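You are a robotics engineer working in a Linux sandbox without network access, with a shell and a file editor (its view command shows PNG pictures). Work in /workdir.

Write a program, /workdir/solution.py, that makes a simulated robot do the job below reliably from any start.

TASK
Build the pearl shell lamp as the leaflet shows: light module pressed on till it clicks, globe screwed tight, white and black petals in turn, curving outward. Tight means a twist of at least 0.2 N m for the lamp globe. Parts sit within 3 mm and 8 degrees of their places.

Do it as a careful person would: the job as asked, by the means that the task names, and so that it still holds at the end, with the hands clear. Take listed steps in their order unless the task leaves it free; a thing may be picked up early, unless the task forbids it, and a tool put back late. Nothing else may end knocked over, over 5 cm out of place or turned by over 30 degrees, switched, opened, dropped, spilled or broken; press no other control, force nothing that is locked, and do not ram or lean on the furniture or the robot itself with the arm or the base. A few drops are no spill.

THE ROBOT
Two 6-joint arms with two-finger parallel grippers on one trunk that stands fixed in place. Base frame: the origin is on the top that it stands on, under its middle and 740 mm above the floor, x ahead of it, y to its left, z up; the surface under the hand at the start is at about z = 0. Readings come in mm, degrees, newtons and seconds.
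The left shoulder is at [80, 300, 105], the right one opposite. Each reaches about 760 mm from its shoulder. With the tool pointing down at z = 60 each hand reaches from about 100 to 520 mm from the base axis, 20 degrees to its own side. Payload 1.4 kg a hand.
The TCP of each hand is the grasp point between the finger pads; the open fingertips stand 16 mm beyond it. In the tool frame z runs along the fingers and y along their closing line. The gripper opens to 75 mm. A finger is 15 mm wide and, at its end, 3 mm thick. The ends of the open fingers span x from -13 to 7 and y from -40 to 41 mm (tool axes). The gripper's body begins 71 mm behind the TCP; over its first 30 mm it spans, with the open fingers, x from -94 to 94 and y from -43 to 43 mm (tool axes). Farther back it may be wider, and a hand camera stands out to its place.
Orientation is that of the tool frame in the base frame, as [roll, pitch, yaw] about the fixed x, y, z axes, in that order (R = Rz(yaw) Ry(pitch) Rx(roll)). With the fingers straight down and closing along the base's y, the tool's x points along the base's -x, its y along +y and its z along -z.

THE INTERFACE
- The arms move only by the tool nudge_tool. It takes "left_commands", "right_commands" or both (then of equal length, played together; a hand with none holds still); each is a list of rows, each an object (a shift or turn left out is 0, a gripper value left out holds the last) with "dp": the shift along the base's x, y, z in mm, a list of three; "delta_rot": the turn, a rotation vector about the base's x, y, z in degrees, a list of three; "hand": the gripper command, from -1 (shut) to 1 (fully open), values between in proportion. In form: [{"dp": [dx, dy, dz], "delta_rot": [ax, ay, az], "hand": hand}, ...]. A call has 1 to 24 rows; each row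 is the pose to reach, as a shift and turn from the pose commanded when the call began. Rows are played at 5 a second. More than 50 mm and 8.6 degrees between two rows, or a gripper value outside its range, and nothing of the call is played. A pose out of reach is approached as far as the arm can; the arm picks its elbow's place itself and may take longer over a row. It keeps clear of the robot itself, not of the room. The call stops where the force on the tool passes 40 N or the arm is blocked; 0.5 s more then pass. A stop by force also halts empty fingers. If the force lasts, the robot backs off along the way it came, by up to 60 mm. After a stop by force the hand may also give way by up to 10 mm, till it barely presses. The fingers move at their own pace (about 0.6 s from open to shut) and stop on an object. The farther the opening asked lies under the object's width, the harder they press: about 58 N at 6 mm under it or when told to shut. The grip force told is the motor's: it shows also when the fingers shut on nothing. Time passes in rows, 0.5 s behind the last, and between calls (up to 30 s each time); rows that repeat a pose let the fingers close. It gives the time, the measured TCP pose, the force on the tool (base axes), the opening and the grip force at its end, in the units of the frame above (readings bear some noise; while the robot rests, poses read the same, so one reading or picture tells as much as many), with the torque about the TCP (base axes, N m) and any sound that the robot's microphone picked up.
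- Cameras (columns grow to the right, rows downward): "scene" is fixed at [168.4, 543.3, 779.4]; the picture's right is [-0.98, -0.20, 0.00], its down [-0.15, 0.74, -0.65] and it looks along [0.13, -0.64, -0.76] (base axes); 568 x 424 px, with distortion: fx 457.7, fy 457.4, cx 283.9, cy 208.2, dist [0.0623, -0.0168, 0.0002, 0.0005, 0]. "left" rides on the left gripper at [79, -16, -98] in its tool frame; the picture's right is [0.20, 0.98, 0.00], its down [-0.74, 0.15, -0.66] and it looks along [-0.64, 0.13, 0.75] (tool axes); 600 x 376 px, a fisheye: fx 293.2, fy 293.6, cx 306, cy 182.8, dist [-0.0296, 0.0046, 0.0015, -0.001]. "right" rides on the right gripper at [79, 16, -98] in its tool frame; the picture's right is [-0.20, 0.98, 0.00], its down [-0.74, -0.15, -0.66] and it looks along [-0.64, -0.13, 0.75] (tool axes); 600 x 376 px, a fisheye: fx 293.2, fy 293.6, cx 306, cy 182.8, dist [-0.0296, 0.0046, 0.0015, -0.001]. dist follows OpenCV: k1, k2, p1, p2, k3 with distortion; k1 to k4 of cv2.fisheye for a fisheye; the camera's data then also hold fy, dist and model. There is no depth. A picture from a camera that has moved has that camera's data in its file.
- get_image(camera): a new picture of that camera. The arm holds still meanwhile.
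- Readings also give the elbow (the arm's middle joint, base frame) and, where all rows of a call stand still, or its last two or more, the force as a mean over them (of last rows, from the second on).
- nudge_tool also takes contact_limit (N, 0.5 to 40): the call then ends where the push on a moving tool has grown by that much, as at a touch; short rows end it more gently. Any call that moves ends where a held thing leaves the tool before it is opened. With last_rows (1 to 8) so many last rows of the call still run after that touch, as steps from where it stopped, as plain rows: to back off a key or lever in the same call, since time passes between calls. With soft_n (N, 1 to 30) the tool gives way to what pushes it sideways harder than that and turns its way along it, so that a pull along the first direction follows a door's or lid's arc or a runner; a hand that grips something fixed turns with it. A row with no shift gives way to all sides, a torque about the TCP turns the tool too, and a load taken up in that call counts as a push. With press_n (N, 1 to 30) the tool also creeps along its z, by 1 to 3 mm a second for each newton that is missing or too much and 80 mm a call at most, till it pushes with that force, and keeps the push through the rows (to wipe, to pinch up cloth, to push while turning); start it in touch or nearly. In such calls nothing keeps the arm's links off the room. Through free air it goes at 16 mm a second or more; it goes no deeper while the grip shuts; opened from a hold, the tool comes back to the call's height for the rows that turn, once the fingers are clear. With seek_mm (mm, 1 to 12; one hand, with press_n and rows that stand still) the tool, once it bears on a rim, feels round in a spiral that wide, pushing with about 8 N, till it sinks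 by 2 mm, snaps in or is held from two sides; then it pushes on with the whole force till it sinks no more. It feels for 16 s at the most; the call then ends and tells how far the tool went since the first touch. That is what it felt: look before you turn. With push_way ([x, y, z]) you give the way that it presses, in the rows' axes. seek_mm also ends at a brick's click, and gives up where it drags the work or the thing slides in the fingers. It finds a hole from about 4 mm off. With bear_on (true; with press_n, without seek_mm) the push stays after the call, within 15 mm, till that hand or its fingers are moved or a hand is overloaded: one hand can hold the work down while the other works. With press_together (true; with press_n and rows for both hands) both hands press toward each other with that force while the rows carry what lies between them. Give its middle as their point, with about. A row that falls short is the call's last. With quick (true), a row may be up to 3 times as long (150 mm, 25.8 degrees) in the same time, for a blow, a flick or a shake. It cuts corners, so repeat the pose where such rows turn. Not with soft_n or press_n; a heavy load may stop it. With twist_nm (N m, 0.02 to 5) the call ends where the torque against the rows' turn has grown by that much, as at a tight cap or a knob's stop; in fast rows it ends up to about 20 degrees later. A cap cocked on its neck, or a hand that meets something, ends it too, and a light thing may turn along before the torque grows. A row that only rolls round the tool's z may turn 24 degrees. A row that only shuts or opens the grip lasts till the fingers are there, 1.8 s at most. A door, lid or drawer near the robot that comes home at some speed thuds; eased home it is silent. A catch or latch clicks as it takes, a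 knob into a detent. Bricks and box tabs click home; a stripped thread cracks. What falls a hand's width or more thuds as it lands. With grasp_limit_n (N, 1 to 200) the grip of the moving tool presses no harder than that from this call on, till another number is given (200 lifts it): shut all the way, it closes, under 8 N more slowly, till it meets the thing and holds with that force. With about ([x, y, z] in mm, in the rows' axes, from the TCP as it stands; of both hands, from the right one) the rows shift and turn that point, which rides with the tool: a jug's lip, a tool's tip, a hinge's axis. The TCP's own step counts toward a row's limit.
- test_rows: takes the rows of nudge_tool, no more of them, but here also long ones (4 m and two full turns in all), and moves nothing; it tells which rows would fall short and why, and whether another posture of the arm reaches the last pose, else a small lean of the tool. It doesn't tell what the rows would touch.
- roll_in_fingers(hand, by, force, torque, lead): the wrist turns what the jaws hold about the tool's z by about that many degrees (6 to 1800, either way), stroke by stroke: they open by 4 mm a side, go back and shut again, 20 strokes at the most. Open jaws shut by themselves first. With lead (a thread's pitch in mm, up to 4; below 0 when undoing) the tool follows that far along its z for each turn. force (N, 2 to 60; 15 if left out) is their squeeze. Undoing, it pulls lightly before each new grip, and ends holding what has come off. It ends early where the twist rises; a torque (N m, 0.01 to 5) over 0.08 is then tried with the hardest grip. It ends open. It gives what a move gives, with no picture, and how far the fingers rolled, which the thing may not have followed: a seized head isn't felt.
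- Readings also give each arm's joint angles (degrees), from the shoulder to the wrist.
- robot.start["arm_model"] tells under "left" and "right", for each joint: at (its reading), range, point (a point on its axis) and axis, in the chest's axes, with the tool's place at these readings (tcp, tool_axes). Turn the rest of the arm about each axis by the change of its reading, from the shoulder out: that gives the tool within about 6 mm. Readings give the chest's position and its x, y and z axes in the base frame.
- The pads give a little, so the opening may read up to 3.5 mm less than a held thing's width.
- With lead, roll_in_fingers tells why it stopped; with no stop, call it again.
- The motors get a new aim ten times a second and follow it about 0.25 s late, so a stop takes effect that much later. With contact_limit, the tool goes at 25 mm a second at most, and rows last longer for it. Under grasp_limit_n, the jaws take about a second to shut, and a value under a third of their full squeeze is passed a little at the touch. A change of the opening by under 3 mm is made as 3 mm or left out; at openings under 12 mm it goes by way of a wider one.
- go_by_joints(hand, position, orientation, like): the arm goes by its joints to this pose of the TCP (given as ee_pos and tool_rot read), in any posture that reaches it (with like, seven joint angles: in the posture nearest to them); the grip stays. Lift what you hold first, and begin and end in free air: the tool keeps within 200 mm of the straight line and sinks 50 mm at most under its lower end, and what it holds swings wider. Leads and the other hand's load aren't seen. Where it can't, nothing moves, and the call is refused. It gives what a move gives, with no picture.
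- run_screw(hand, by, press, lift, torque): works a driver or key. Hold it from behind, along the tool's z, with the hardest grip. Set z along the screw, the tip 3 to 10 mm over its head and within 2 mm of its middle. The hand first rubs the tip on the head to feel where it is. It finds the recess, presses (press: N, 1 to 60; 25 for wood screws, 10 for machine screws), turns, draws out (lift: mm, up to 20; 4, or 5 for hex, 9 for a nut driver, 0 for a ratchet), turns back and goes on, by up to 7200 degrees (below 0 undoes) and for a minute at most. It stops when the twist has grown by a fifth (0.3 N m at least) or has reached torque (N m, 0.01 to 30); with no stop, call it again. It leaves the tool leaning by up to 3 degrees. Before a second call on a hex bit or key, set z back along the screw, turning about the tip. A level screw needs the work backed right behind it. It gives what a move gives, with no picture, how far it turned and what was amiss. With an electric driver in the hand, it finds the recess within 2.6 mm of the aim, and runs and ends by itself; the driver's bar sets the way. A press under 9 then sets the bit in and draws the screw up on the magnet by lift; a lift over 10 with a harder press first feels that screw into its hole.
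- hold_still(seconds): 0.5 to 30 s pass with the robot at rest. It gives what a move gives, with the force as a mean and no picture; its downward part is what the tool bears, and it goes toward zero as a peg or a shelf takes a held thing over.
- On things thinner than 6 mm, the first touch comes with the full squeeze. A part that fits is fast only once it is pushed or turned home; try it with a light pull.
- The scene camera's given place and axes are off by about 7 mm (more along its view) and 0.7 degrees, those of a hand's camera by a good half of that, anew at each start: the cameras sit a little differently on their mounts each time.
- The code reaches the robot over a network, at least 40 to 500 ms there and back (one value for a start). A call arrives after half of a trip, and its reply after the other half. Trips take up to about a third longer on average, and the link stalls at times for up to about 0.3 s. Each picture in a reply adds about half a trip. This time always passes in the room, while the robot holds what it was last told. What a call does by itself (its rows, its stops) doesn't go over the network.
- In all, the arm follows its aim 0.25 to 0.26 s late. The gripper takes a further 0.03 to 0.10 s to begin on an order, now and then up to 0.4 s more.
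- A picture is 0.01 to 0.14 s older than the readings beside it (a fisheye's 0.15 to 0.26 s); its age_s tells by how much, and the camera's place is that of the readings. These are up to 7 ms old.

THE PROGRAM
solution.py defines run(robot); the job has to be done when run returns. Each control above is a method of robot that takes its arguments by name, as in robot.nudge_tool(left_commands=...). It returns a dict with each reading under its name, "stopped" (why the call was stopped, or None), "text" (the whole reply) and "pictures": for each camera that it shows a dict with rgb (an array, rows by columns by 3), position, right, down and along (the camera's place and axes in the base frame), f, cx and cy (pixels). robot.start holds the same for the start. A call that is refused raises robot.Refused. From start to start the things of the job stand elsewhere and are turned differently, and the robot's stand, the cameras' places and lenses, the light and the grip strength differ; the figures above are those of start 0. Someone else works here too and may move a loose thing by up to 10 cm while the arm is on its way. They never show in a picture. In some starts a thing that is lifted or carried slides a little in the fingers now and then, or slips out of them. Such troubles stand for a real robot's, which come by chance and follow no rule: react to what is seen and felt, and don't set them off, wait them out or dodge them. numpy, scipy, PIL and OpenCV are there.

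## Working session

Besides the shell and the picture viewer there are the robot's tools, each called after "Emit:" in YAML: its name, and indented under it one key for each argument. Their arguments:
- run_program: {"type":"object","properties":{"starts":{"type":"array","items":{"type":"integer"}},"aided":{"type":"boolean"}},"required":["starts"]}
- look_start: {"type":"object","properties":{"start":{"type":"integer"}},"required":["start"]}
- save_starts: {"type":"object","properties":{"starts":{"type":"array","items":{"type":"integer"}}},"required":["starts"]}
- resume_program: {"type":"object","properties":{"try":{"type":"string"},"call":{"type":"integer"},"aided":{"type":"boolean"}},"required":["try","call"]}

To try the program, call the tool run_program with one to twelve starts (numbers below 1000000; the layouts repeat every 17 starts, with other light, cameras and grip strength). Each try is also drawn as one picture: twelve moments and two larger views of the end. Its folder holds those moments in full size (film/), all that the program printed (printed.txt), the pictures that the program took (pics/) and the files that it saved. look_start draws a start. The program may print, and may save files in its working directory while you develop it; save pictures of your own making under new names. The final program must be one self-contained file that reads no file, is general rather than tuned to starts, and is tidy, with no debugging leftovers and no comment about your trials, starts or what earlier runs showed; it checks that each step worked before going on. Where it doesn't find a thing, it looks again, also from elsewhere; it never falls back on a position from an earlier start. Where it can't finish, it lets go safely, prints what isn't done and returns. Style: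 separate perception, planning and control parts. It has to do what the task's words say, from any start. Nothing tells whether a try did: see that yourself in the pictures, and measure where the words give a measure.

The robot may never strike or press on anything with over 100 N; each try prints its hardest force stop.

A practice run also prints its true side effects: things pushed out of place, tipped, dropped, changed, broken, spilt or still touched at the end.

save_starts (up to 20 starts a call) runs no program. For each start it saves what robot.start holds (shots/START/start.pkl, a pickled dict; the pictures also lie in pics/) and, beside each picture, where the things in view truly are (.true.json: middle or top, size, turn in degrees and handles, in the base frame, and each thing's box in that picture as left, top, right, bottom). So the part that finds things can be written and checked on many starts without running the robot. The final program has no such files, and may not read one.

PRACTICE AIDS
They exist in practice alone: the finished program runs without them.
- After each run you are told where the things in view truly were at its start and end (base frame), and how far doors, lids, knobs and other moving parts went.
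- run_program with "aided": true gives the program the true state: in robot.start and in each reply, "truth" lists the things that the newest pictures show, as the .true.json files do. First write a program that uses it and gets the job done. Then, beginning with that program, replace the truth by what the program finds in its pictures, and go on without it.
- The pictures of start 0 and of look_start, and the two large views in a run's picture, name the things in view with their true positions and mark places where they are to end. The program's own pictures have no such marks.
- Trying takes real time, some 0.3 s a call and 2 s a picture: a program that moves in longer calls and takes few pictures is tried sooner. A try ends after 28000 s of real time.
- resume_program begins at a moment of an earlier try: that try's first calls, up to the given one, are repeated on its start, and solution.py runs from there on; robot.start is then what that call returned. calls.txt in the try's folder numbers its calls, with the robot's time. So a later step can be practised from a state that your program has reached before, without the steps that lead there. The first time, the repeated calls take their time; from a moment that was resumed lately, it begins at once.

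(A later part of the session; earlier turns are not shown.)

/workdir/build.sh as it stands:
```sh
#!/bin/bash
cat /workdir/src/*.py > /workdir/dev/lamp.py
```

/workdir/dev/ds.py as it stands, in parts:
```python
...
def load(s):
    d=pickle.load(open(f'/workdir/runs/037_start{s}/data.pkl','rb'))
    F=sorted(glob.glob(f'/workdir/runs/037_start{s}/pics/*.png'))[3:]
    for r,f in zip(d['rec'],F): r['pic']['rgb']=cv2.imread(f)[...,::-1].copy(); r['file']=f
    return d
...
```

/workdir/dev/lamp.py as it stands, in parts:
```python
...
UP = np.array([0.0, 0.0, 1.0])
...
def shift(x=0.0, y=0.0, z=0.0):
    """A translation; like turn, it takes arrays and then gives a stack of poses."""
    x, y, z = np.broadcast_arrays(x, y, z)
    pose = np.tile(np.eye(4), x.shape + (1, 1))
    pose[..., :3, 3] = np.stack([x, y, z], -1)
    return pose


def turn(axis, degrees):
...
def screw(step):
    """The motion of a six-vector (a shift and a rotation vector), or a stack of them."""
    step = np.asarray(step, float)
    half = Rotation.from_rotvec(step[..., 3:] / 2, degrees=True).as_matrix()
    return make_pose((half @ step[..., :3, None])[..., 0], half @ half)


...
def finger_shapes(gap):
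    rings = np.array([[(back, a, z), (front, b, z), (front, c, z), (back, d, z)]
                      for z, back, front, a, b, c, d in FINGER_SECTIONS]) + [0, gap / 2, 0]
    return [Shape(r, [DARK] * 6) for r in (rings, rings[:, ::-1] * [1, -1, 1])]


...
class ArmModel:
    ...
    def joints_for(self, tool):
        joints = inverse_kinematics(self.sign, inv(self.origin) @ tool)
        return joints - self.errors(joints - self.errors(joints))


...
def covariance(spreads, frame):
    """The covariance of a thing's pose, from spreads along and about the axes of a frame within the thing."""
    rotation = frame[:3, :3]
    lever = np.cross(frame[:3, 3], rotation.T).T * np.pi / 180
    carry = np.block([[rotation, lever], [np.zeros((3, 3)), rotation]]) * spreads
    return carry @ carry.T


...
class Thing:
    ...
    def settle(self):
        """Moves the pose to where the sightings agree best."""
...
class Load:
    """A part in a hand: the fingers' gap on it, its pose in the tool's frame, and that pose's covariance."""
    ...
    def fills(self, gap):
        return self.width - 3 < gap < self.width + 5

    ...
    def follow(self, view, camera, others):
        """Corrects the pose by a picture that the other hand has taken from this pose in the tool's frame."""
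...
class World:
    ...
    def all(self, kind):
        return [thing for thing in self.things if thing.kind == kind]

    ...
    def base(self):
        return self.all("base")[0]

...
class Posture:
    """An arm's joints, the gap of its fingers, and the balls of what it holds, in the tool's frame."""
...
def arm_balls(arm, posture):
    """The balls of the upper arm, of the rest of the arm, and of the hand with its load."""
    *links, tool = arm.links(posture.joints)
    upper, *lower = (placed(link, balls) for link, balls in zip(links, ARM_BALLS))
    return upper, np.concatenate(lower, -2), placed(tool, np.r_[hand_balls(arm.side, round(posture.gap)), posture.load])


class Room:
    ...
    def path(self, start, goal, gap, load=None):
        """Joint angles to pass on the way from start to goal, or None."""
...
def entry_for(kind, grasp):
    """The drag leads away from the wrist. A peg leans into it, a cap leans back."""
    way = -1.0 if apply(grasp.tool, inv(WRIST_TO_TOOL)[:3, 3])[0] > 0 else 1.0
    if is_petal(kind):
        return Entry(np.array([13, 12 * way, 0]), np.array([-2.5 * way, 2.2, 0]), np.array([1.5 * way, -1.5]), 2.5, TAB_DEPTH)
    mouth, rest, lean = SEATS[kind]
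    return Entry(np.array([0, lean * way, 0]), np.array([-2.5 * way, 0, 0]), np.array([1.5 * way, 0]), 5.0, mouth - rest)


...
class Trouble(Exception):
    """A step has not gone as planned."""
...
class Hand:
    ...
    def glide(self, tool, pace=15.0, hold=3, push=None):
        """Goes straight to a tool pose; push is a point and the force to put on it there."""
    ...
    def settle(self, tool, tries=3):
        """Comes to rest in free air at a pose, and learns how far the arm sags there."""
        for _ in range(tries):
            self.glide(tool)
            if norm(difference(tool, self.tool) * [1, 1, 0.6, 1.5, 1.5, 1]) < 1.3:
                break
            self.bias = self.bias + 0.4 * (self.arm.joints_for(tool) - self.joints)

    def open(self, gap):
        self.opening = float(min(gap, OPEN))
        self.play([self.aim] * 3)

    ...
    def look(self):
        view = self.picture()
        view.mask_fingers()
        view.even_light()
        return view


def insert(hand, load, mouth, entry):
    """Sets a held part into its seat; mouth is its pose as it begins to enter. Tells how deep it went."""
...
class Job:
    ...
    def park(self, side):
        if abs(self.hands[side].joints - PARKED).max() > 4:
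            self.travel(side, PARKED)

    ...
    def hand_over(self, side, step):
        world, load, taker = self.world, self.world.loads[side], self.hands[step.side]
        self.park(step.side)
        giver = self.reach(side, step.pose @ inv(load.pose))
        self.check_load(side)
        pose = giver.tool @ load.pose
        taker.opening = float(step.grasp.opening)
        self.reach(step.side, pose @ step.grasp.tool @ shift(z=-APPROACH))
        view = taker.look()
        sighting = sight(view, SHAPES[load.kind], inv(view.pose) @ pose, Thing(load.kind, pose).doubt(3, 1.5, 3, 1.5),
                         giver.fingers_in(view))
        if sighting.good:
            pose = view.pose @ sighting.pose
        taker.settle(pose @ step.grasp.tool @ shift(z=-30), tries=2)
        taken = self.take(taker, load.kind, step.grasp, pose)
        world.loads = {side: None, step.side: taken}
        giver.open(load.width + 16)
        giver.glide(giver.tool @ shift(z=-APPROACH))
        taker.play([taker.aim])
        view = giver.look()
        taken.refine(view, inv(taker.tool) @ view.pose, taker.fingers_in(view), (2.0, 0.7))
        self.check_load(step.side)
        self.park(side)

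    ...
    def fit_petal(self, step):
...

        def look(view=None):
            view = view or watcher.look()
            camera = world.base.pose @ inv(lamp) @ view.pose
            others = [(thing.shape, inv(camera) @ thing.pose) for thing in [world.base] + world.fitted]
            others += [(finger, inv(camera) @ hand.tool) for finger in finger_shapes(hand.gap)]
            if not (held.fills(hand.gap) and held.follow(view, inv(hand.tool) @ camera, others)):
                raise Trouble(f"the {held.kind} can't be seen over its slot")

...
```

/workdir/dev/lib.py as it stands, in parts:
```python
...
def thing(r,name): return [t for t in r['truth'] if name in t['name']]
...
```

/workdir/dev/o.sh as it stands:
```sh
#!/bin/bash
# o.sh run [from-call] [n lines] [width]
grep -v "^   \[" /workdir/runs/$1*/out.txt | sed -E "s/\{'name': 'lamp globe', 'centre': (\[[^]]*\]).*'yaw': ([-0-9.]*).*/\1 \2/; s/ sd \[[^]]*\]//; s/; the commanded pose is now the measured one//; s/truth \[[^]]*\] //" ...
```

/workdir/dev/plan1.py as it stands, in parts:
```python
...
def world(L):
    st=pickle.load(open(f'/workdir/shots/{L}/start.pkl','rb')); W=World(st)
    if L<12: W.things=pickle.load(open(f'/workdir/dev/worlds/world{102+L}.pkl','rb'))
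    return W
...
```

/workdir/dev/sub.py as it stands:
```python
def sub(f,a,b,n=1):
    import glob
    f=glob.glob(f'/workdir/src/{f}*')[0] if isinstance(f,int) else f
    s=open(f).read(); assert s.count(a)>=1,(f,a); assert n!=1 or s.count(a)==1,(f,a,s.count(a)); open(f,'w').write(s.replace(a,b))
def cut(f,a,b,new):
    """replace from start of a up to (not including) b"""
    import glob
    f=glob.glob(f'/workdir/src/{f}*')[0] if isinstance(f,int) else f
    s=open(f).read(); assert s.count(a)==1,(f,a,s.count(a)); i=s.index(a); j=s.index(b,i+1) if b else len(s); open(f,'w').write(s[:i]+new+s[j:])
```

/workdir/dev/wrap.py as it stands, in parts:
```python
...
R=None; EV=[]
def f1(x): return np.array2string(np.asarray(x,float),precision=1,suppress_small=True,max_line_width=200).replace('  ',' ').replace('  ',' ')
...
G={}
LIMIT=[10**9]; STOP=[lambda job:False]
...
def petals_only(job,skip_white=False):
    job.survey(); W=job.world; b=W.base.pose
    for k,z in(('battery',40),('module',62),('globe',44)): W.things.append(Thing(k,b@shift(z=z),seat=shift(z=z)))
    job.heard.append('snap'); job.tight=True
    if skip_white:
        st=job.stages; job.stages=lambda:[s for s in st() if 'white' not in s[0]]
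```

```bash
cd /workdir; cat src/30_room.py; dev/o.sh 047_start138 45 22 200
```

```text
# ======================================================================================
# PLANNING: free space, paths, grasps and the way of each part to the lamp
# ======================================================================================

OPEN = 75.0
PARKED = np.array([-45.0, -30, 97, 70, 90, 0])
JOINT_WEIGHTS = np.array([1.5, 1.3, 1.0, 0.9, 0.9, 0.7])
FAR = 30.0  # clearances beyond this are not told apart
LEAFLET_FOOT, LEAFLET_LEAN = 470.0, 0.73  # the leaflet stands behind the parts and leans back

# Bodies are lists of balls: x, y, z, radius.
ARM_BALLS = [
    np.array([(0, 0, z, 38) for z in (60, 110, 160, 210)] + [(0, 0, 264, 48)]),
    np.array([(x, 0, 60, 38) for x in (20, 70, 120, 170, 210)]),
    np.array([(0, 0, 0, 44), (37, 0, 0, 40)]),
    np.array([(0, 0, 0, 40)])]
PALM_BALLS = np.array([(x, y, -82, 22) for x in (-76, -45, -14) for y in (-27, 0, 27)]
                      + [(-44, 0, z, 33) for z in (-110, -135)] + [(25, 0, -106, 18), (52, 0, -104, 20)])
BODY_BALLS = np.array(  # the arms' mounts and the mast, with the margin that the robot keeps from them
    [(57, (300 + y) * side, 35, 48) for side in (1, -1) for y in (-68, -34, 0, 34, 68)]
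    + [(68, 300, 100, 63), (68, -300, 100, 63), (-2, 0, 42, 60)]
    + [(-4, 0, z, 50) for z in range(70, 700, 35)], float)


@lru_cache(maxsize=64)
def hand_balls(side, gap):
    balls = []
    for z in (14.5, 10, 5, 0, -6, -13, -21, -30, -41, -54):
        back, front, *edges = (np.interp(z, FINGER_SECTIONS[:, 0], column) for column in FINGER_SECTIONS.T[1:])
        size = (edges[2] - edges[1]) / 2
        for x in np.linspace(back + size * 0.6, front - size * 0.8, int((front - back) / (2 * size + 1)) + 2):
            inner, outer = (np.interp(x, (back, front), pair) for pair in (edges[:2], edges[:1:-1]))
            radius = max((outer - inner) / 2, 0.7 * size)
            balls += [(x, way * (gap / 2 + inner + radius), z, radius) for way in (1, -1)]
    return np.r_[balls, PALM_BALLS, [(*ArmModel.MOUNT * [1, SIDES[side], 1], 16)]]


@lru_cache(maxsize=None)
def part_balls(kind):
    points = thinned(SHAPES[kind].skin, 12.0)
    return np.c_[points, np.full(len(points), 3.0)]


def placed(pose, balls):
    points = apply(pose, balls[:, :3])
    return np.concatenate([points, np.broadcast_to(balls[:, 3:], points.shape[:-1] + (1,))], -1)


def gap_between(balls, others):
    """The least gap between each of several bodies and one other body."""
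    flat = balls.reshape(-1, 4)
    gaps = (cdist(flat[:, :3], others[:, :3]) - others[:, 3]).min(1) - flat[:, 3]
    return gaps.reshape(balls.shape[:-1]).min(-1)


@dataclass
class Posture:
    """An arm's joints, the gap of its fingers, and the balls of what it holds, in the tool's frame."""

    joints: np.ndarray
    gap: float = OPEN
    load: np.ndarray = field(default_factory=lambda: np.zeros((0, 4)))


def arm_balls(arm, posture):
    """The balls of the upper arm, of the rest of the arm, and of the hand with its load."""
    *links, tool = arm.links(posture.joints)
    upper, *lower = (placed(link, balls) for link, balls in zip(links, ARM_BALLS))
    return upper, np.concatenate(lower, -2), placed(tool, np.r_[hand_balls(arm.side, round(posture.gap)), posture.load])


class Room:
    """The free space of one arm among the things and beside the other arm."""

    def __init__(self, world, side, things, other=None):
        self.world, self.side, self.arm = world, side, world.arms[side]
        self.cloud = cKDTree(np.concatenate([[0 * UP]] + [apply(thing.pose, thing.shape.skin) for thing in things]))
        self.height = self.cloud.maxes[2]
        self.bodies = np.concatenate([BODY_BALLS, *arm_balls(world.arms[other_side(side)], other or Posture(PARKED))])
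        self.wall = world.free_ahead

    def clearance(self, joints, gap, load=None):
        """How far the arm keeps from everything, for each row of joint angles."""
        posture = Posture(joints, gap) if load is None else Posture(joints, gap, load)
        upper, lower, hand = arm_balls(self.arm, posture)
        balls = np.concatenate([lower, hand], 1)
        x, _, z, radius = np.moveaxis(balls, -1, 0)
        gaps = np.minimum(z - radius + 3 * (radius < 3), FAR)
        gaps = np.minimum(gaps, np.where(z - radius < 290, (self.wall - x + LEAFLET_LEAN * z) * 0.8 - radius, FAR))
        for chosen, size in ((radius < 8, 8), (radius >= 8, 45)):
            chosen &= z - radius < self.height + FAR
            near = self.cloud.query(balls[chosen][:, :3], distance_upper_bound=FAR + size)[0]
            gaps[chosen] = np.minimum(gaps[chosen], near - radius[chosen])
        near = (cdist(self.bodies[:, :3], balls[:, [0, 5, 7, 8, -1], :3].reshape(-1, 3)).min(1) < 330)
        gaps = np.minimum(gaps.min(1), gap_between(balls, self.bodies[near]) if near.any() else FAR)
        own = norm(hand[:, :, None, :3] - upper[:, None, :, :3], axis=-1) - hand[:, :, None, 3] - upper[:, None, :, 3]
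        barred = cdist(joints, self.world.barred[self.side]).min(1, initial=FAR)
        return np.min([gaps, own.min((1, 2)), barred], 0)

    def wariness(self, joints):
        """A cost for each row of joint angles that grows with the steps that have failed near it."""
        return 2 * np.nan_to_num(np.exp(-(cdist(joints, self.world.mishaps[self.side]) / 15) ** 2)).sum(1)

    def costs(self, stations, least=2.0):
        """The cost of each candidate that has to pass all stations, each of tool poses and a gap."""
        joints = [self.arm.joints_for(tools) for tools, _ in stations]
        margin = np.min([joint_margin(q) for q in joints], 0)
        stretch = np.nan_to_num(np.min([q[:, 2] for q in joints], 0))
        room = np.where((margin > 3) & (stretch > 26), FAR, -np.inf)
        for q, (_, gaps) in zip(joints, stations):
            gaps = np.broadcast_to(gaps, room.shape)
            for gap in np.unique(gaps):
                chosen = (gaps == gap) & (room > least)
                if chosen.any():
                    room[chosen] = np.minimum(room[chosen], self.clearance(q[chosen], gap))
        cost = 8 / np.maximum(margin, 1) + 6 / np.maximum(room - least + 1, 1) + np.maximum(50 - stretch, 0) / 15
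        return np.where(room > least, cost + np.max([self.wariness(q) for q in joints], 0), np.inf)

    def path(self, start, goal, gap, load=None):
        """Joint angles to pass on the way from start to goal, or None."""
        ends = np.array([start, goal])
        tools = self.arm.tool(ends)
        nodes = [ends, self.arm.joints_for(tools @ shift(z=-50))]
        nodes += [self.arm.joints_for(shift(z=rise) @ tools) for rise in (40, 90, 160)]
        for posture in ([-25, 95, 70, 90], [-10, 70, 75, 90], [-50, 110, 60, 90]):
            nodes.append(np.c_[ends[:, 0], [posture] * 2, ends[:, 5]])
        random = np.random.default_rng(0)
        for extra in (0, 40, 150):
            nodes.append(start + random.random((extra, 1)) * (goal - start) + random.normal(0, 25, (extra, 6)))
            points = np.concatenate(nodes)
            points = np.r_[ends, points[2:][joint_margin(points[2:]) > 3]]
            room = self.clearance(points, gap, load)
            usable = (room > 8) | (np.arange(len(points)) < 2)
            way = self.shortest_way(points[usable], room[usable], gap, load)
            if way is not None:
                return way
        return None

    def shortest_way(self, points, room, gap, load):
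        queue, reached = [(0.0, 0.0, 0, [])], set()
        lengths = cdist(points * JOINT_WEIGHTS, points * JOINT_WEIGHTS) + 5
        for _ in range(600):
            if not queue:
                break
            _, length, node, way = heapq.heappop(queue)
            if node in reached or way and not self.passable(points[[way[-1], node]], room[[way[-1], node]], gap, load):
                continue
            if node == 1:
                return points[way[1:] + [1]]
            reached.add(node)
            for onward in set(range(len(points))) - reached:
                total = length + lengths[node, onward]
                heapq.heappush(queue, (total + lengths[onward, 1] * (onward != 1), total, onward, way + [node]))
        return None

    def passable(self, ends, room, gap, load):
        """Whether a straight move of the joints keeps well clear; less is asked close to tight ends."""
        travel = 7 * norm((ends[1] - ends[0]) * JOINT_WEIGHTS)
        share = np.linspace(0, 1, int(travel / 20) + 3)[1:-1]
        needed = np.minimum(room[0] - 1 + share * travel / 25, room[1] - 1 + (1 - share) * travel / 25)
        joints = ends[0] + share[:, None] * (ends[1] - ends[0])
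        return all((self.clearance(joints[k::3], gap, load) > np.minimum(needed[k::3], 20)).all()
                   for k in (1, 0, 2) if len(share) > k)


def other_side(side):
    return "right" if side == "left" else "left"
[47 90s]   take tilt 108 err [-3. -1.7 1.6] dtilt 0.8
[50 97s]   gap 16.0 slip [ 0.1 0. -0.1 0. -0. -0. ]
[52 99s]   load own True 8 seen 0.19 q 0.65 step [ 0. 0.4 0.7 -1.2 -0.5 0.2] tilt 108 err [-2.9 -1.7 2.5] dtilt -0.2
[52 99s] PASS cost 5.3 [305.6 -22.8 154.9]
[55 102s]   load own True 8 seen 0.18 q 0.61 step [ 0. -0.3 0.4 -0.1 -0.2 0.2] tilt 85 err [-2.1 0.2 -0.1] dtilt -0.5
[61 114s]   take tilt 85 err [4.9 0.9 3.3] dtilt 0.1
[64 119s]   gap 3.6 slip [-0.3 0. 0.7 0. 0.1 0. ]
[68 124s]   load other True 1 seen 0.71 q 0.87 step [ 2.6 0.7 0.3 0.4 -0.9 0.3] tilt 85 err [ 3.5 -1.6 4.1] dtilt 0.7
[69 129s] FITP left cost 1.2 [152.1 -22. 26.1] az 109 down 29.7
[74 141s]   lamp True slots 3 seen 0.70 m 0.82 tilt 0 err [ 1.7 -0.6 3.1] dtilt 0.4
[77 147s]   m49 eye 92/33/218 s0.87  at 0.2,2.7,12.0 r 7,-7,-2 st -2.1,-2.0,-8.0 Fz 0 err [ 4.1 -0.1 0.1] dtilt 0.8
Trying again: the left arm stopped: out of reach.
[79 149s] FITP left cost 3.0 [152.1 -22. 26.1] az 109 down 29.7
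[83 156s]   lamp True slots 3 seen 0.70 m 0.85 tilt 0 err [ 1.9 -0.6 3.1] dtilt 0.4
[86 161s]   m46   at -0.8,3.1,14.2 r 6,-5,4 st -5.8,-1.4,-6.0 Fz 1 
Trying again: the left arm stopped: out of reach.
[88 164s] FITP left cost 4.7 [152.1 -22. 26.1] az 109 down 29.7
[92 171s]   lamp True slots 3 seen 0.70 m 0.84 tilt 0 err [ 2.1 -0.7 3.1] dtilt 0.4
[95 176s]   m57   at -0.6,4.1,17.8 r 7,-5,3 st -6.0,0.4,-5.6 Fz 2 
Trying again: the left arm stopped: out of reach.
[97 179s] FITP left cost 6.3 [152.1 -22. 26.1] az 109 down 29.7
[101 186s]   lamp True slots 3 seen 0.70 m 0.85 tilt 0 err [ 2.1 -0.5 3.6] dtilt 0.4
```

```bash
cd /workdir
cat dev/sub.py; sed -n 1,140p src/10_geometry.py | grep -n "^def \|^class \|^[A-Z_]* = " ; grep -n "def sight" -A62 src/20_vision.py
```

```text
def sub(f,a,b,n=1):
    import glob
    f=glob.glob(f'/workdir/src/{f}*')[0] if isinstance(f,int) else f
    s=open(f).read(); assert s.count(a)>=1,(f,a); assert n!=1 or s.count(a)==1,(f,a,s.count(a)); open(f,'w').write(s.replace(a,b))
def cut(f,a,b,new):
    """replace from start of a up to (not including) b"""
    import glob
    f=glob.glob(f'/workdir/src/{f}*')[0] if isinstance(f,int) else f
    s=open(f).read(); assert s.count(a)==1,(f,a,s.count(a)); i=s.index(a); j=s.index(b,i+1) if b else len(s); open(f,'w').write(s[:i]+new+s[j:])
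27:UP = np.array([0.0, 0.0, 1.0])
28:SIDES = {"left": 1.0, "right": -1.0}
31:def shift(x=0.0, y=0.0, z=0.0):
39:def turn(axis, degrees):
49:def make_pose(position, rotation):
55:def screw(step):
62:def unscrew(pose):
68:def difference(goal, start):
75:def stepped(pose, step):
80:def apply(pose, points):
85:def unit(vectors):
89:def heading(vector):
93:def angle_between(a, b):
97:def wrapped(degrees, period=360.0):
101:JOINT_MIN = np.array([-148.0, -88, 2, -88, 2, -118])
102:JOINT_MAX = np.array([173.0, 118, 175, 88, 178, 118])
103:WRIST_TO_TOOL = shift(166.3, 0, -44) @ turn("y", 90)
106:def link_poses(side, joints):
116:def inverse_kinematics(side, tool):
136:def joint_margin(joints):
332:def sight(view, shape, expected, doubt, others=(), wobble=(0.4, 0.12)):
333-    """Fits a shape near its expected pose in the camera's frame; doubt is that pose's covariance."""
334-    sighting = Sighting(view.arm, view.joints, expected)
335-    focal, eye = view.camera.focal[0], inv(expected)
336-    moves = np.c_[np.tile(np.eye(3), (2, 1)), np.cross(shape.points[[0, -1], None], np.eye(3)).reshape(6, 3) / 57.3]
337-    spread = np.sqrt(np.max(np.sum(moves @ doubt * moves, 1)))
338-    reach = np.clip(1.5 * spread * focal / norm(shape.middle - eye[:3, 3]), 3, 16)
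339-    prior = inv(doubt)
340-    for reach in [r for r in reach * 0.65 ** np.arange(5) if r > 2.8] + [2.5, 2.5]:
341-        pose = sighting.pose
342-        terms = outline_terms(view, shape, pose, reach, others)
343-        if terms is None:
344-            return Sighting(view.arm, view.joints, expected)
345-        points, ways, misses, clarity, share, sighting.seen = terms
346-        sighting.match = np.average((clarity > 0.3) & (abs(misses) < 1.5), weights=share + 1e-6)
347-        weights, swell = clarity * share / 0.7 ** 2, np.ones(len(points))
348-        if shape in MARK_TERMS:
349-            more = MARK_TERMS[shape](view, pose, reach + 1.5)
350-            points, ways, misses = (np.concatenate(pair) for pair in zip((points, ways, misses), more))
351-            sighting.marks = len(np.unique(more[0], axis=0))
352-            weights = np.r_[weights / (1 + min(sighting.marks, 5)), np.full(len(more[0]), 25.0)]
353-            swell = np.r_[swell, 0 * more[2]]
354-        scale = focal / norm(apply(pose, points), axis=1)[:, None]
355-        slopes = np.c_[ways * scale, np.cross(points, ways) * scale * np.pi / 180, swell]
356-        pull = np.r_[prior @ unscrew(inv(pose) @ expected), 0]
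357-        stiffness = block_diag(prior, 1 / 0.45 ** 2)
358-        step = np.zeros(7)
359-        for width in (reach, reach / 2, reach / 3):
360-            weighted = slopes.T * weights / (1 + ((misses - slopes @ step) / width) ** 2) ** 2
361-            step = np.linalg.solve(weighted @ slopes + stiffness, weighted @ misses + pull)
362-        sighting.pose = pose @ screw(step[:6])
363-    information, slope = weighted @ slopes, weighted @ (misses - slopes[:, :6] @ step[:6])
364-    share = information[:6, 6] / (information[6, 6] + stiffness[6, 6])
365-    information, slope = information[:6, :6] - np.outer(share, information[6, :6]), slope[:6] - share * slope[6]
366-    blur = inv(np.eye(6) + information @ covariance(np.repeat(wobble, 3), eye))
367-    values, axes = np.linalg.eigh((blur @ information + (blur @ information).T) / 2)
368-    roots = np.sqrt(np.maximum(values, 1e-6))
369-    sighting.weights, sighting.offset = (axes * roots).T, axes.T @ blur @ slope / roots * (values > 1e-6)
370-    return sighting
```

```bash
cd /workdir; cat dev/jlog.py; ls runs/047_start144/ck; python dev/jlog.py 047_start144 69 76 125 | cut -c1-170
```

```text
from wrap import *
np.set_printoptions(precision=2,suppress=True,linewidth=220)
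def calls(run):
    d=pickle.load(open(f'/workdir/runs/{run}/log.pkl','rb')); return d
def track(run,n0):
    job=pickle.load(open(f'/workdir/runs/{run}/ck/{n0}.pkl','rb')); aim={h:job.hands[h].poses(job.hands[h].aim) for h in SIDES}
    for n,name,k,r in calls(run)['log']:
        if n<=n0 or name!='nudge_tool': continue
        h='left' if 'left_commands' in k else 'right'; rows=k[h+'_commands']
        P=stepped(aim[h],np.array([c['dp']+c['delta_rot'] for c in rows])); aim[h]=P[-1]
        Q=inverse_kinematics(SIDES[h],P); m=inverse_kinematics(SIDES[h],read_pose(r,h))
        if r['stopped'] or 'out of reach' in r['text']: aim[h]=read_pose(r,h)
        yield n,h,Q,m,r
if __name__=='__main__':
    run,n0,a,b=sys.argv[1],*map(int,sys.argv[2:]); m0=None
    for n,h,Q,m,r in track(run,n0):
        if a<=n<=b: print(n,h[0],len(Q),'daim',Q[-1]-q0,'dq',m-m0,'err',m-Q[-1],r[h+'_ft_force'])
        m0=m;q0=Q[-1]
135.pkl
195.pkl
208.pkl
214.pkl
224.pkl
242.pkl
320.pkl
42.pkl
52.pkl
69.pkl
76 r 2 daim [ -0.35  10.91 -11.25   0.25  -0.29  -0.2 ] dq [ -0.39  10.57 -10.94  -0.55   0.09  -0.42] err [-0.23 -0.75  0.59  0.55 -0.46  0.52] [-4.3, -8.4, -2.2]
77 r 4 daim [ 0.04  0.14 -0.03 -0.38  0.38 -0.38] dq [ 0.14  0.32 -0.   -0.25  0.18 -0.43] err [-0.13 -0.57  0.62  0.68 -0.66  0.47] [-0.3, -2.2, 0.8]
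79 r 5 daim [ -2.88  10.87 -21.64  18.81  -7.19   2.96] dq [ -2.66  10.91 -21.57  17.36  -5.78   1.95] err [ 0.09 -0.52  0.69 -0.77  0.75 -0.53] [-2.7, -5.7, -0.8]
81 l 10 daim [-106.16  -68.91  110.19    2.04  -37.45   45.69] dq [-106.52  -68.09  109.19    3.94  -37.52   44.78] err [-0.27  0.29 -0.32  1.13  0.68 -1.44] [1.7, 2.6, 0
82 l 3 daim [0. 0. 0. 0. 0. 0.] dq [ 0.02 -0.03  0.07 -0.65 -0.27  0.58] err [-0.25  0.26 -0.25  0.48  0.41 -0.87] [1.0, 1.8, 0.2]
84 r 4 daim [ 106.25   68.02 -108.25   -4.3    37.57  -44.94] dq [ 106.46   67.91 -107.61   -3.94   37.69  -44.61] err [-0.05  0.14  0.39  0.85  0.53 -0.53] [4.8, 10.1, 2
85 r 4 daim [ 0.03 -0.07 -0.13 -0.14 -0.1   0.08] dq [ 0.08 -0.27  0.48 -0.73 -0.12  0.35] err [-0.01 -0.07  1.    0.26  0.51 -0.26] [5.1, 11.1, 2.1]
87 r 4 daim [-0.15  0.26 -0.31  0.81 -0.3  -0.9 ] dq [-0.11 -0.06 -0.55 -0.12 -0.26 -0.17] err [ 0.03 -0.39  0.76 -0.67  0.55  0.47] [1.7, 4.0, 1.7]
88 r 4 daim [ 0.02  0.09 -0.06  0.16 -0.05  0.09] dq [ 0.04  0.2  -0.65  0.48 -0.07  0.02] err [ 0.05 -0.28  0.17 -0.35  0.53  0.4 ] [-4.1, -10.1, -3.3]
90 r 4 daim [ 0.02  0.19 -0.06  0.26  0.36 -0.02] dq [ 0.02 -0.    0.42 -0.02  0.09 -0.05] err [ 0.04 -0.48  0.65 -0.63  0.26  0.38] [-6.2, -11.4, -4.5]
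92 r 7 daim [-0.07 -0.76  2.16 -2.48 -0.46  0.45] dq [-0.11 -0.12  1.03 -0.63 -0.19  0.05] err [ 0.    0.16 -0.49  1.22  0.53 -0.02] [3.6, 7.0, 5.5]
94 r 5 daim [-0.35 -0.43  1.09 -0.33  1.17 -1.45] dq [-0.35 -0.37  1.28 -1.13 -0.03 -0.43] err [ 0.    0.22 -0.29  0.42 -0.67  0.99] [2.2, 7.9, 3.9]
96 r 5 daim [-0.44  1.19 -1.51  1.36 -0.33 -0.36] dq [-0.36  0.62 -1.13  0.22 -0.09 -0.34] err [ 0.08 -0.34  0.08 -0.73 -0.43  1.01] [-6.4, -10.7, -2.5]
98 r 5 daim [ 0.08  0.38 -2.5   1.38 -0.55  0.93] dq [ 0.04  1.18 -3.91  2.66 -0.09  0.05] err [ 0.04  0.46 -1.32  0.55  0.03  0.14] [-5.4, -10.7, -4.0]
100 r 4 daim [ 0.72 -0.87  1.18 -0.96  0.18  1.02] dq [ 0.64 -0.79  2.17 -0.55  0.05  0.3 ] err [-0.03  0.54 -0.34  0.96 -0.1  -0.58] [4.1, 5.7, -0.5]
101 r 4 daim [-0.04 -0.23  0.3  -0.24 -0.2   0.11] dq [-0.07 -0.23  0.63 -0.39 -0.1   0.36] err [-0.06  0.54 -0.01  0.81  0.01 -0.34] [6.3, 12.3, 2.4]
103 r 4 daim [ 0.04 -0.04 -0.14 -0.21 -0.06 -0.85] dq [ 0.05 -0.15 -0.03  0.05 -0.03 -0.13] err [-0.05  0.43  0.1   1.07  0.04  0.38] [5.7, 10.9, 2.1]
104 r 4 daim [-0.02 -0.03  0.01 -0.15  0.12  0.37] dq [-0.04 -0.18  0.4  -0.43  0.1   0.1 ] err [-0.08  0.28  0.49  0.79  0.02  0.11] [-1.3, -1.0, -3.5]
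106 r 4 daim [ 0.07  0.06  0.03 -0.18 -0.06 -0.12] dq [ 0.01  0.23 -1.26  0.17 -0.09 -0.05] err [-0.14  0.45 -0.79  1.14 -0.01  0.18] [-3.3, -7.1, -3.2]
107 r 4 daim [ 0.02 -0.22  0.49 -0.13  0.38  0.21] dq [ 0.01 -0.19  0.54 -0.12 -0.06  0.  ] err [-0.15  0.47 -0.74  1.15 -0.45 -0.03] [3.7, 7.5, 1.9]
109 r 8 daim [ 0.02 -0.33  2.1  -1.66 -0.18 -0.1 ] dq [ 0.08 -0.75  3.27 -2.43  0.16  0.08] err [-0.1   0.06  0.43  0.37 -0.11  0.15] [4.2, 9.7, 2.2]
111 r 5 daim [-0.42  0.65 -0.16  1.14  0.42 -1.28] dq [-0.23  0.29 -0.52  0.16  0.14 -0.53] err [ 0.09 -0.31  0.07 -0.61 -0.39  0.9 ] [-2.8, -3.8, 0.6]
113 r 5 daim [-0.4   1.35 -2.79  1.52 -0.36 -0.44] dq [-0.29  0.91 -1.98  1.5  -0.42 -0.03] err [ 0.2  -0.74  0.88 -0.63 -0.45  1.31] [-6.4, -11.3, -2.8]
115 r 5 daim [ 0.29 -0.48 -0.93  0.84 -0.44  1.28] dq [ 0.03  0.1  -1.35  0.94 -0.03  0.05] err [-0.06 -0.16  0.47 -0.53 -0.03  0.08] [-4.4, -8.1, -2.5]
117 r 4 daim [ 0.5  -1.57  2.65 -2.18  0.35  0.49] dq [ 0.5  -1.18  2.44 -0.85  0.14  0.06] err [-0.06  0.23  0.26  0.8  -0.25 -0.35] [6.0, 11.2, 2.5]
118 r 4 daim [-0.09  0.37 -0.33  0.85 -0.55 -0.21] dq [-0.14 -0.2   0.81 -0.23 -0.26 -0.06] err [-0.11 -0.34  1.4  -0.27  0.03 -0.19] [5.6, 11.1, 1.8]
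120 r 4 daim [ 0.1   0.05 -0.25 -0.52  0.67  0.36] dq [ 0.13  0.01 -0.34 -0.05  0.26  0.05] err [-0.08 -0.38  1.31  0.2  -0.38 -0.5 ] [2.7, 5.1, 0.8]
121 r 4 daim [-0.07  0.12 -0.32  0.21 -0.64  0.04] dq [-0.07  0.21 -0.48  0.2  -0.17 -0.01] err [-0.07 -0.29  1.16  0.19  0.08 -0.55] [-1.6, -3.2, -3.7]
123 r 4 daim [ 0.08  0.14 -0.25 -0.76  0.68  0.14] dq [ 0.01  0.06 -1.09 -0.27  0.24  0.27] err [-0.14 -0.37  0.32  0.68 -0.36 -0.42] [-2.2, -3.4, 1.0]
124 r 4 daim [ 0.01  0.05  0.32  0.79 -0.8  -0.66] dq [ 0.12  0.11  0.2  -0.09 -0.03 -0.05] err [-0.03 -0.31  0.21 -0.2   0.41  0.19] [-3.2, -6.9, -2.5]
```

```bash
cd /workdir; python - <<'EOF'
import sys; sys.path.insert(0,'dev')
from sub import *
cut(50,'''        def look(view=None):
            view = view or watcher.look()''','''        self.park(step.side)
        watcher.opening = 0.0''','''        def look(view=None, guess=held):
            view = view or watcher.look()
            camera = world.base.pose @ inv(lamp) @ view.pose
            others = [(thing.shape, inv(camera) @ thing.pose) for thing in [world.base] + world.fitted]
            others += [(finger, inv(camera) @ hand.tool) for finger in finger_shapes(hand.gap)]
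            if not (held.fills(hand.gap) and guess.follow(view, inv(hand.tool) @ camera, others)):
                raise Trouble(f"the {held.kind} can't be seen over its slot")
            return (inv(mouth) @ hand.tool @ guess.pose)[:3, 3]

        def look_again(pressed=False):
            if pressed:
                bend = covariance([0.8, 0.8, 1.8, 0.5, 0.5, 0.3], np.eye(4))
                return look(guess=Load(held.kind, held.width, held.pose, held.doubt + bend))
            held.doubt = held.doubt + covariance([0.5, 0.5, 0.5, 0.3, 0.3, 0.3], shift(z=30))
            return look()

''')
sub(35,"np.array([13, 12 * way, 0]), np.array([-2.5 * way, 2.2, 0])","np.array([20, 13 * way, 0]), np.array([-2.5 * way, 1.6, 0])")
sub(35,"np.maximum(50 - stretch, 0) / 15","np.maximum(50 - stretch, 0) / 15",1) if 0 else None
EOF
cat > dev/x48.py <<'EOF'
import wrap
from wrap import *
V={'A':dict(rx=20,to=(2.5,-2),lifts=(0,.8,1.6)),'B':dict(rx=26,to=(2.5,-2),lifts=(0,.8,1.6)),'C':dict(rx=14,to=(2.5,-2),lifts=(0,.8,1.6)),'D':dict(rx=20,to=(4,-4),lifts=(-1,-.3,.4))}
def attempt(hand,load,mouth,entry,look,rx,to,lifts,T):
    m=np.array([np.sign(entry.drag[0]),1,1]); ry=13
    def tool(p,lean): return mouth@shift(*(m*p))@screw(np.r_[0,0,0,lean[0],lean[1]*m[0],0])@inv(load.pose)
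    def see(tag,pressed=True):
        p=look(pressed)*m; T.append((tag,p)); return p
    L=(rx,ry); top=7.5*np.sin(np.radians(ry))+2*np.sin(np.radians(rx)); land=np.array([-2.5,1.6,top])
    for _ in range(2):
        hand.settle(tool(land+4*UP,L),tries=1); p=see('h',False)
        if norm(p-land-4*UP)<2.5: break
    hand.glide(tool(land-3*UP,L),2.); p=see('L')
    def hop(p,lift,L,tag,down=4):
        hand.glide(tool(np.r_[to,p[2]+lift],L),6.,hold=1); hand.glide(tool(np.r_[to,p[2]-down],L),2.5,hold=2); return see(tag)
    z0=p[2]
    for lift in lifts:
        if p[2]<top-3.1 or p[2]<z0-1.5: break
        p=hop(p,lift,L,'1')
        if p[1]<-2.2 and p[2]>top-1.5: return p
    L=(7,ry); hand.glide(tool(np.r_[p[:2]+[1,-1],p[2]-4],L),3.); p=see('u')
    for lift in lifts:
        if p[2]<-3.3: break
        p=hop(p,lift+.5,L,'2')
        if p[1]<-2.2 and p[2]>0: return p
    L=(0,0); hand.glide(tool(np.r_[p[:2],p[2]-5],L),3.); p=see('s')
    for k in range(4):
        if p[2]<-12 or p[2]>-2: break
        z=p[2]; hand.glide(tool(np.r_[p[:2],max(p[2]-8,-15.5)],L),3.); p=see('p')
        if p[2]>z-1: break
    return p
def many(hand,load,mouth,entry,look):
    res=[]; G['res']=res; n=int(os.getcwd().split('start')[-1]); print('@ q',f1(hand.joints))
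    for k in range(99):
        if wrap.R.n>wrap.LIMIT[0]: break
        v='ABCD'[(k+n)%4]; T=[]; n0=wrap.R.n
        try: p=attempt(hand,load,mouth,entry,look,**V[v],T=T)
        except Stopped as s: print('@ stop',s); p=np.zeros(3)
        res.append((v,T)); pickle.dump(res,open('res.pkl','wb'))
        print('@',v,'OK ' if p[2]<-11 else 'no ',n0,' '.join(t+':'+','.join('%.1f'%x for x in q) for t,q in T))
        hand.glide(shift(z=7-min(p[2],0))@hand.tool,pace=5)
    raise SystemExit
def make(n,limit):
    wp=lamp.watch_posts
    def posts(room,kind,mouth,low,holder):
        h=G['hand']; g=G['step'].grasp.tool
        for d in (-7,7):
            q=h.arm.joints_for(low@turn('x',d)@g)
            if np.isfinite(q).all(): holder=holder+[np.concatenate(arm_balls(h.arm,Posture(q,20)))]
        return wp(room,kind,mouth,low,holder)
    lamp.watch_posts=posts; lamp.plant=many
    return wrap.make(limit=limit,prepare=lambda j:wrap.petals_only(j,n%2))
EOF
./build.sh; cat > solution.py <<'EOF'
import sys,os; sys.path.insert(0,'/workdir/dev'); import x48
run=x48.make(int(os.getcwd().split('start')[-1]),330)
EOF
cd dev && python -c "import x48"
```

```text
(no output)
```

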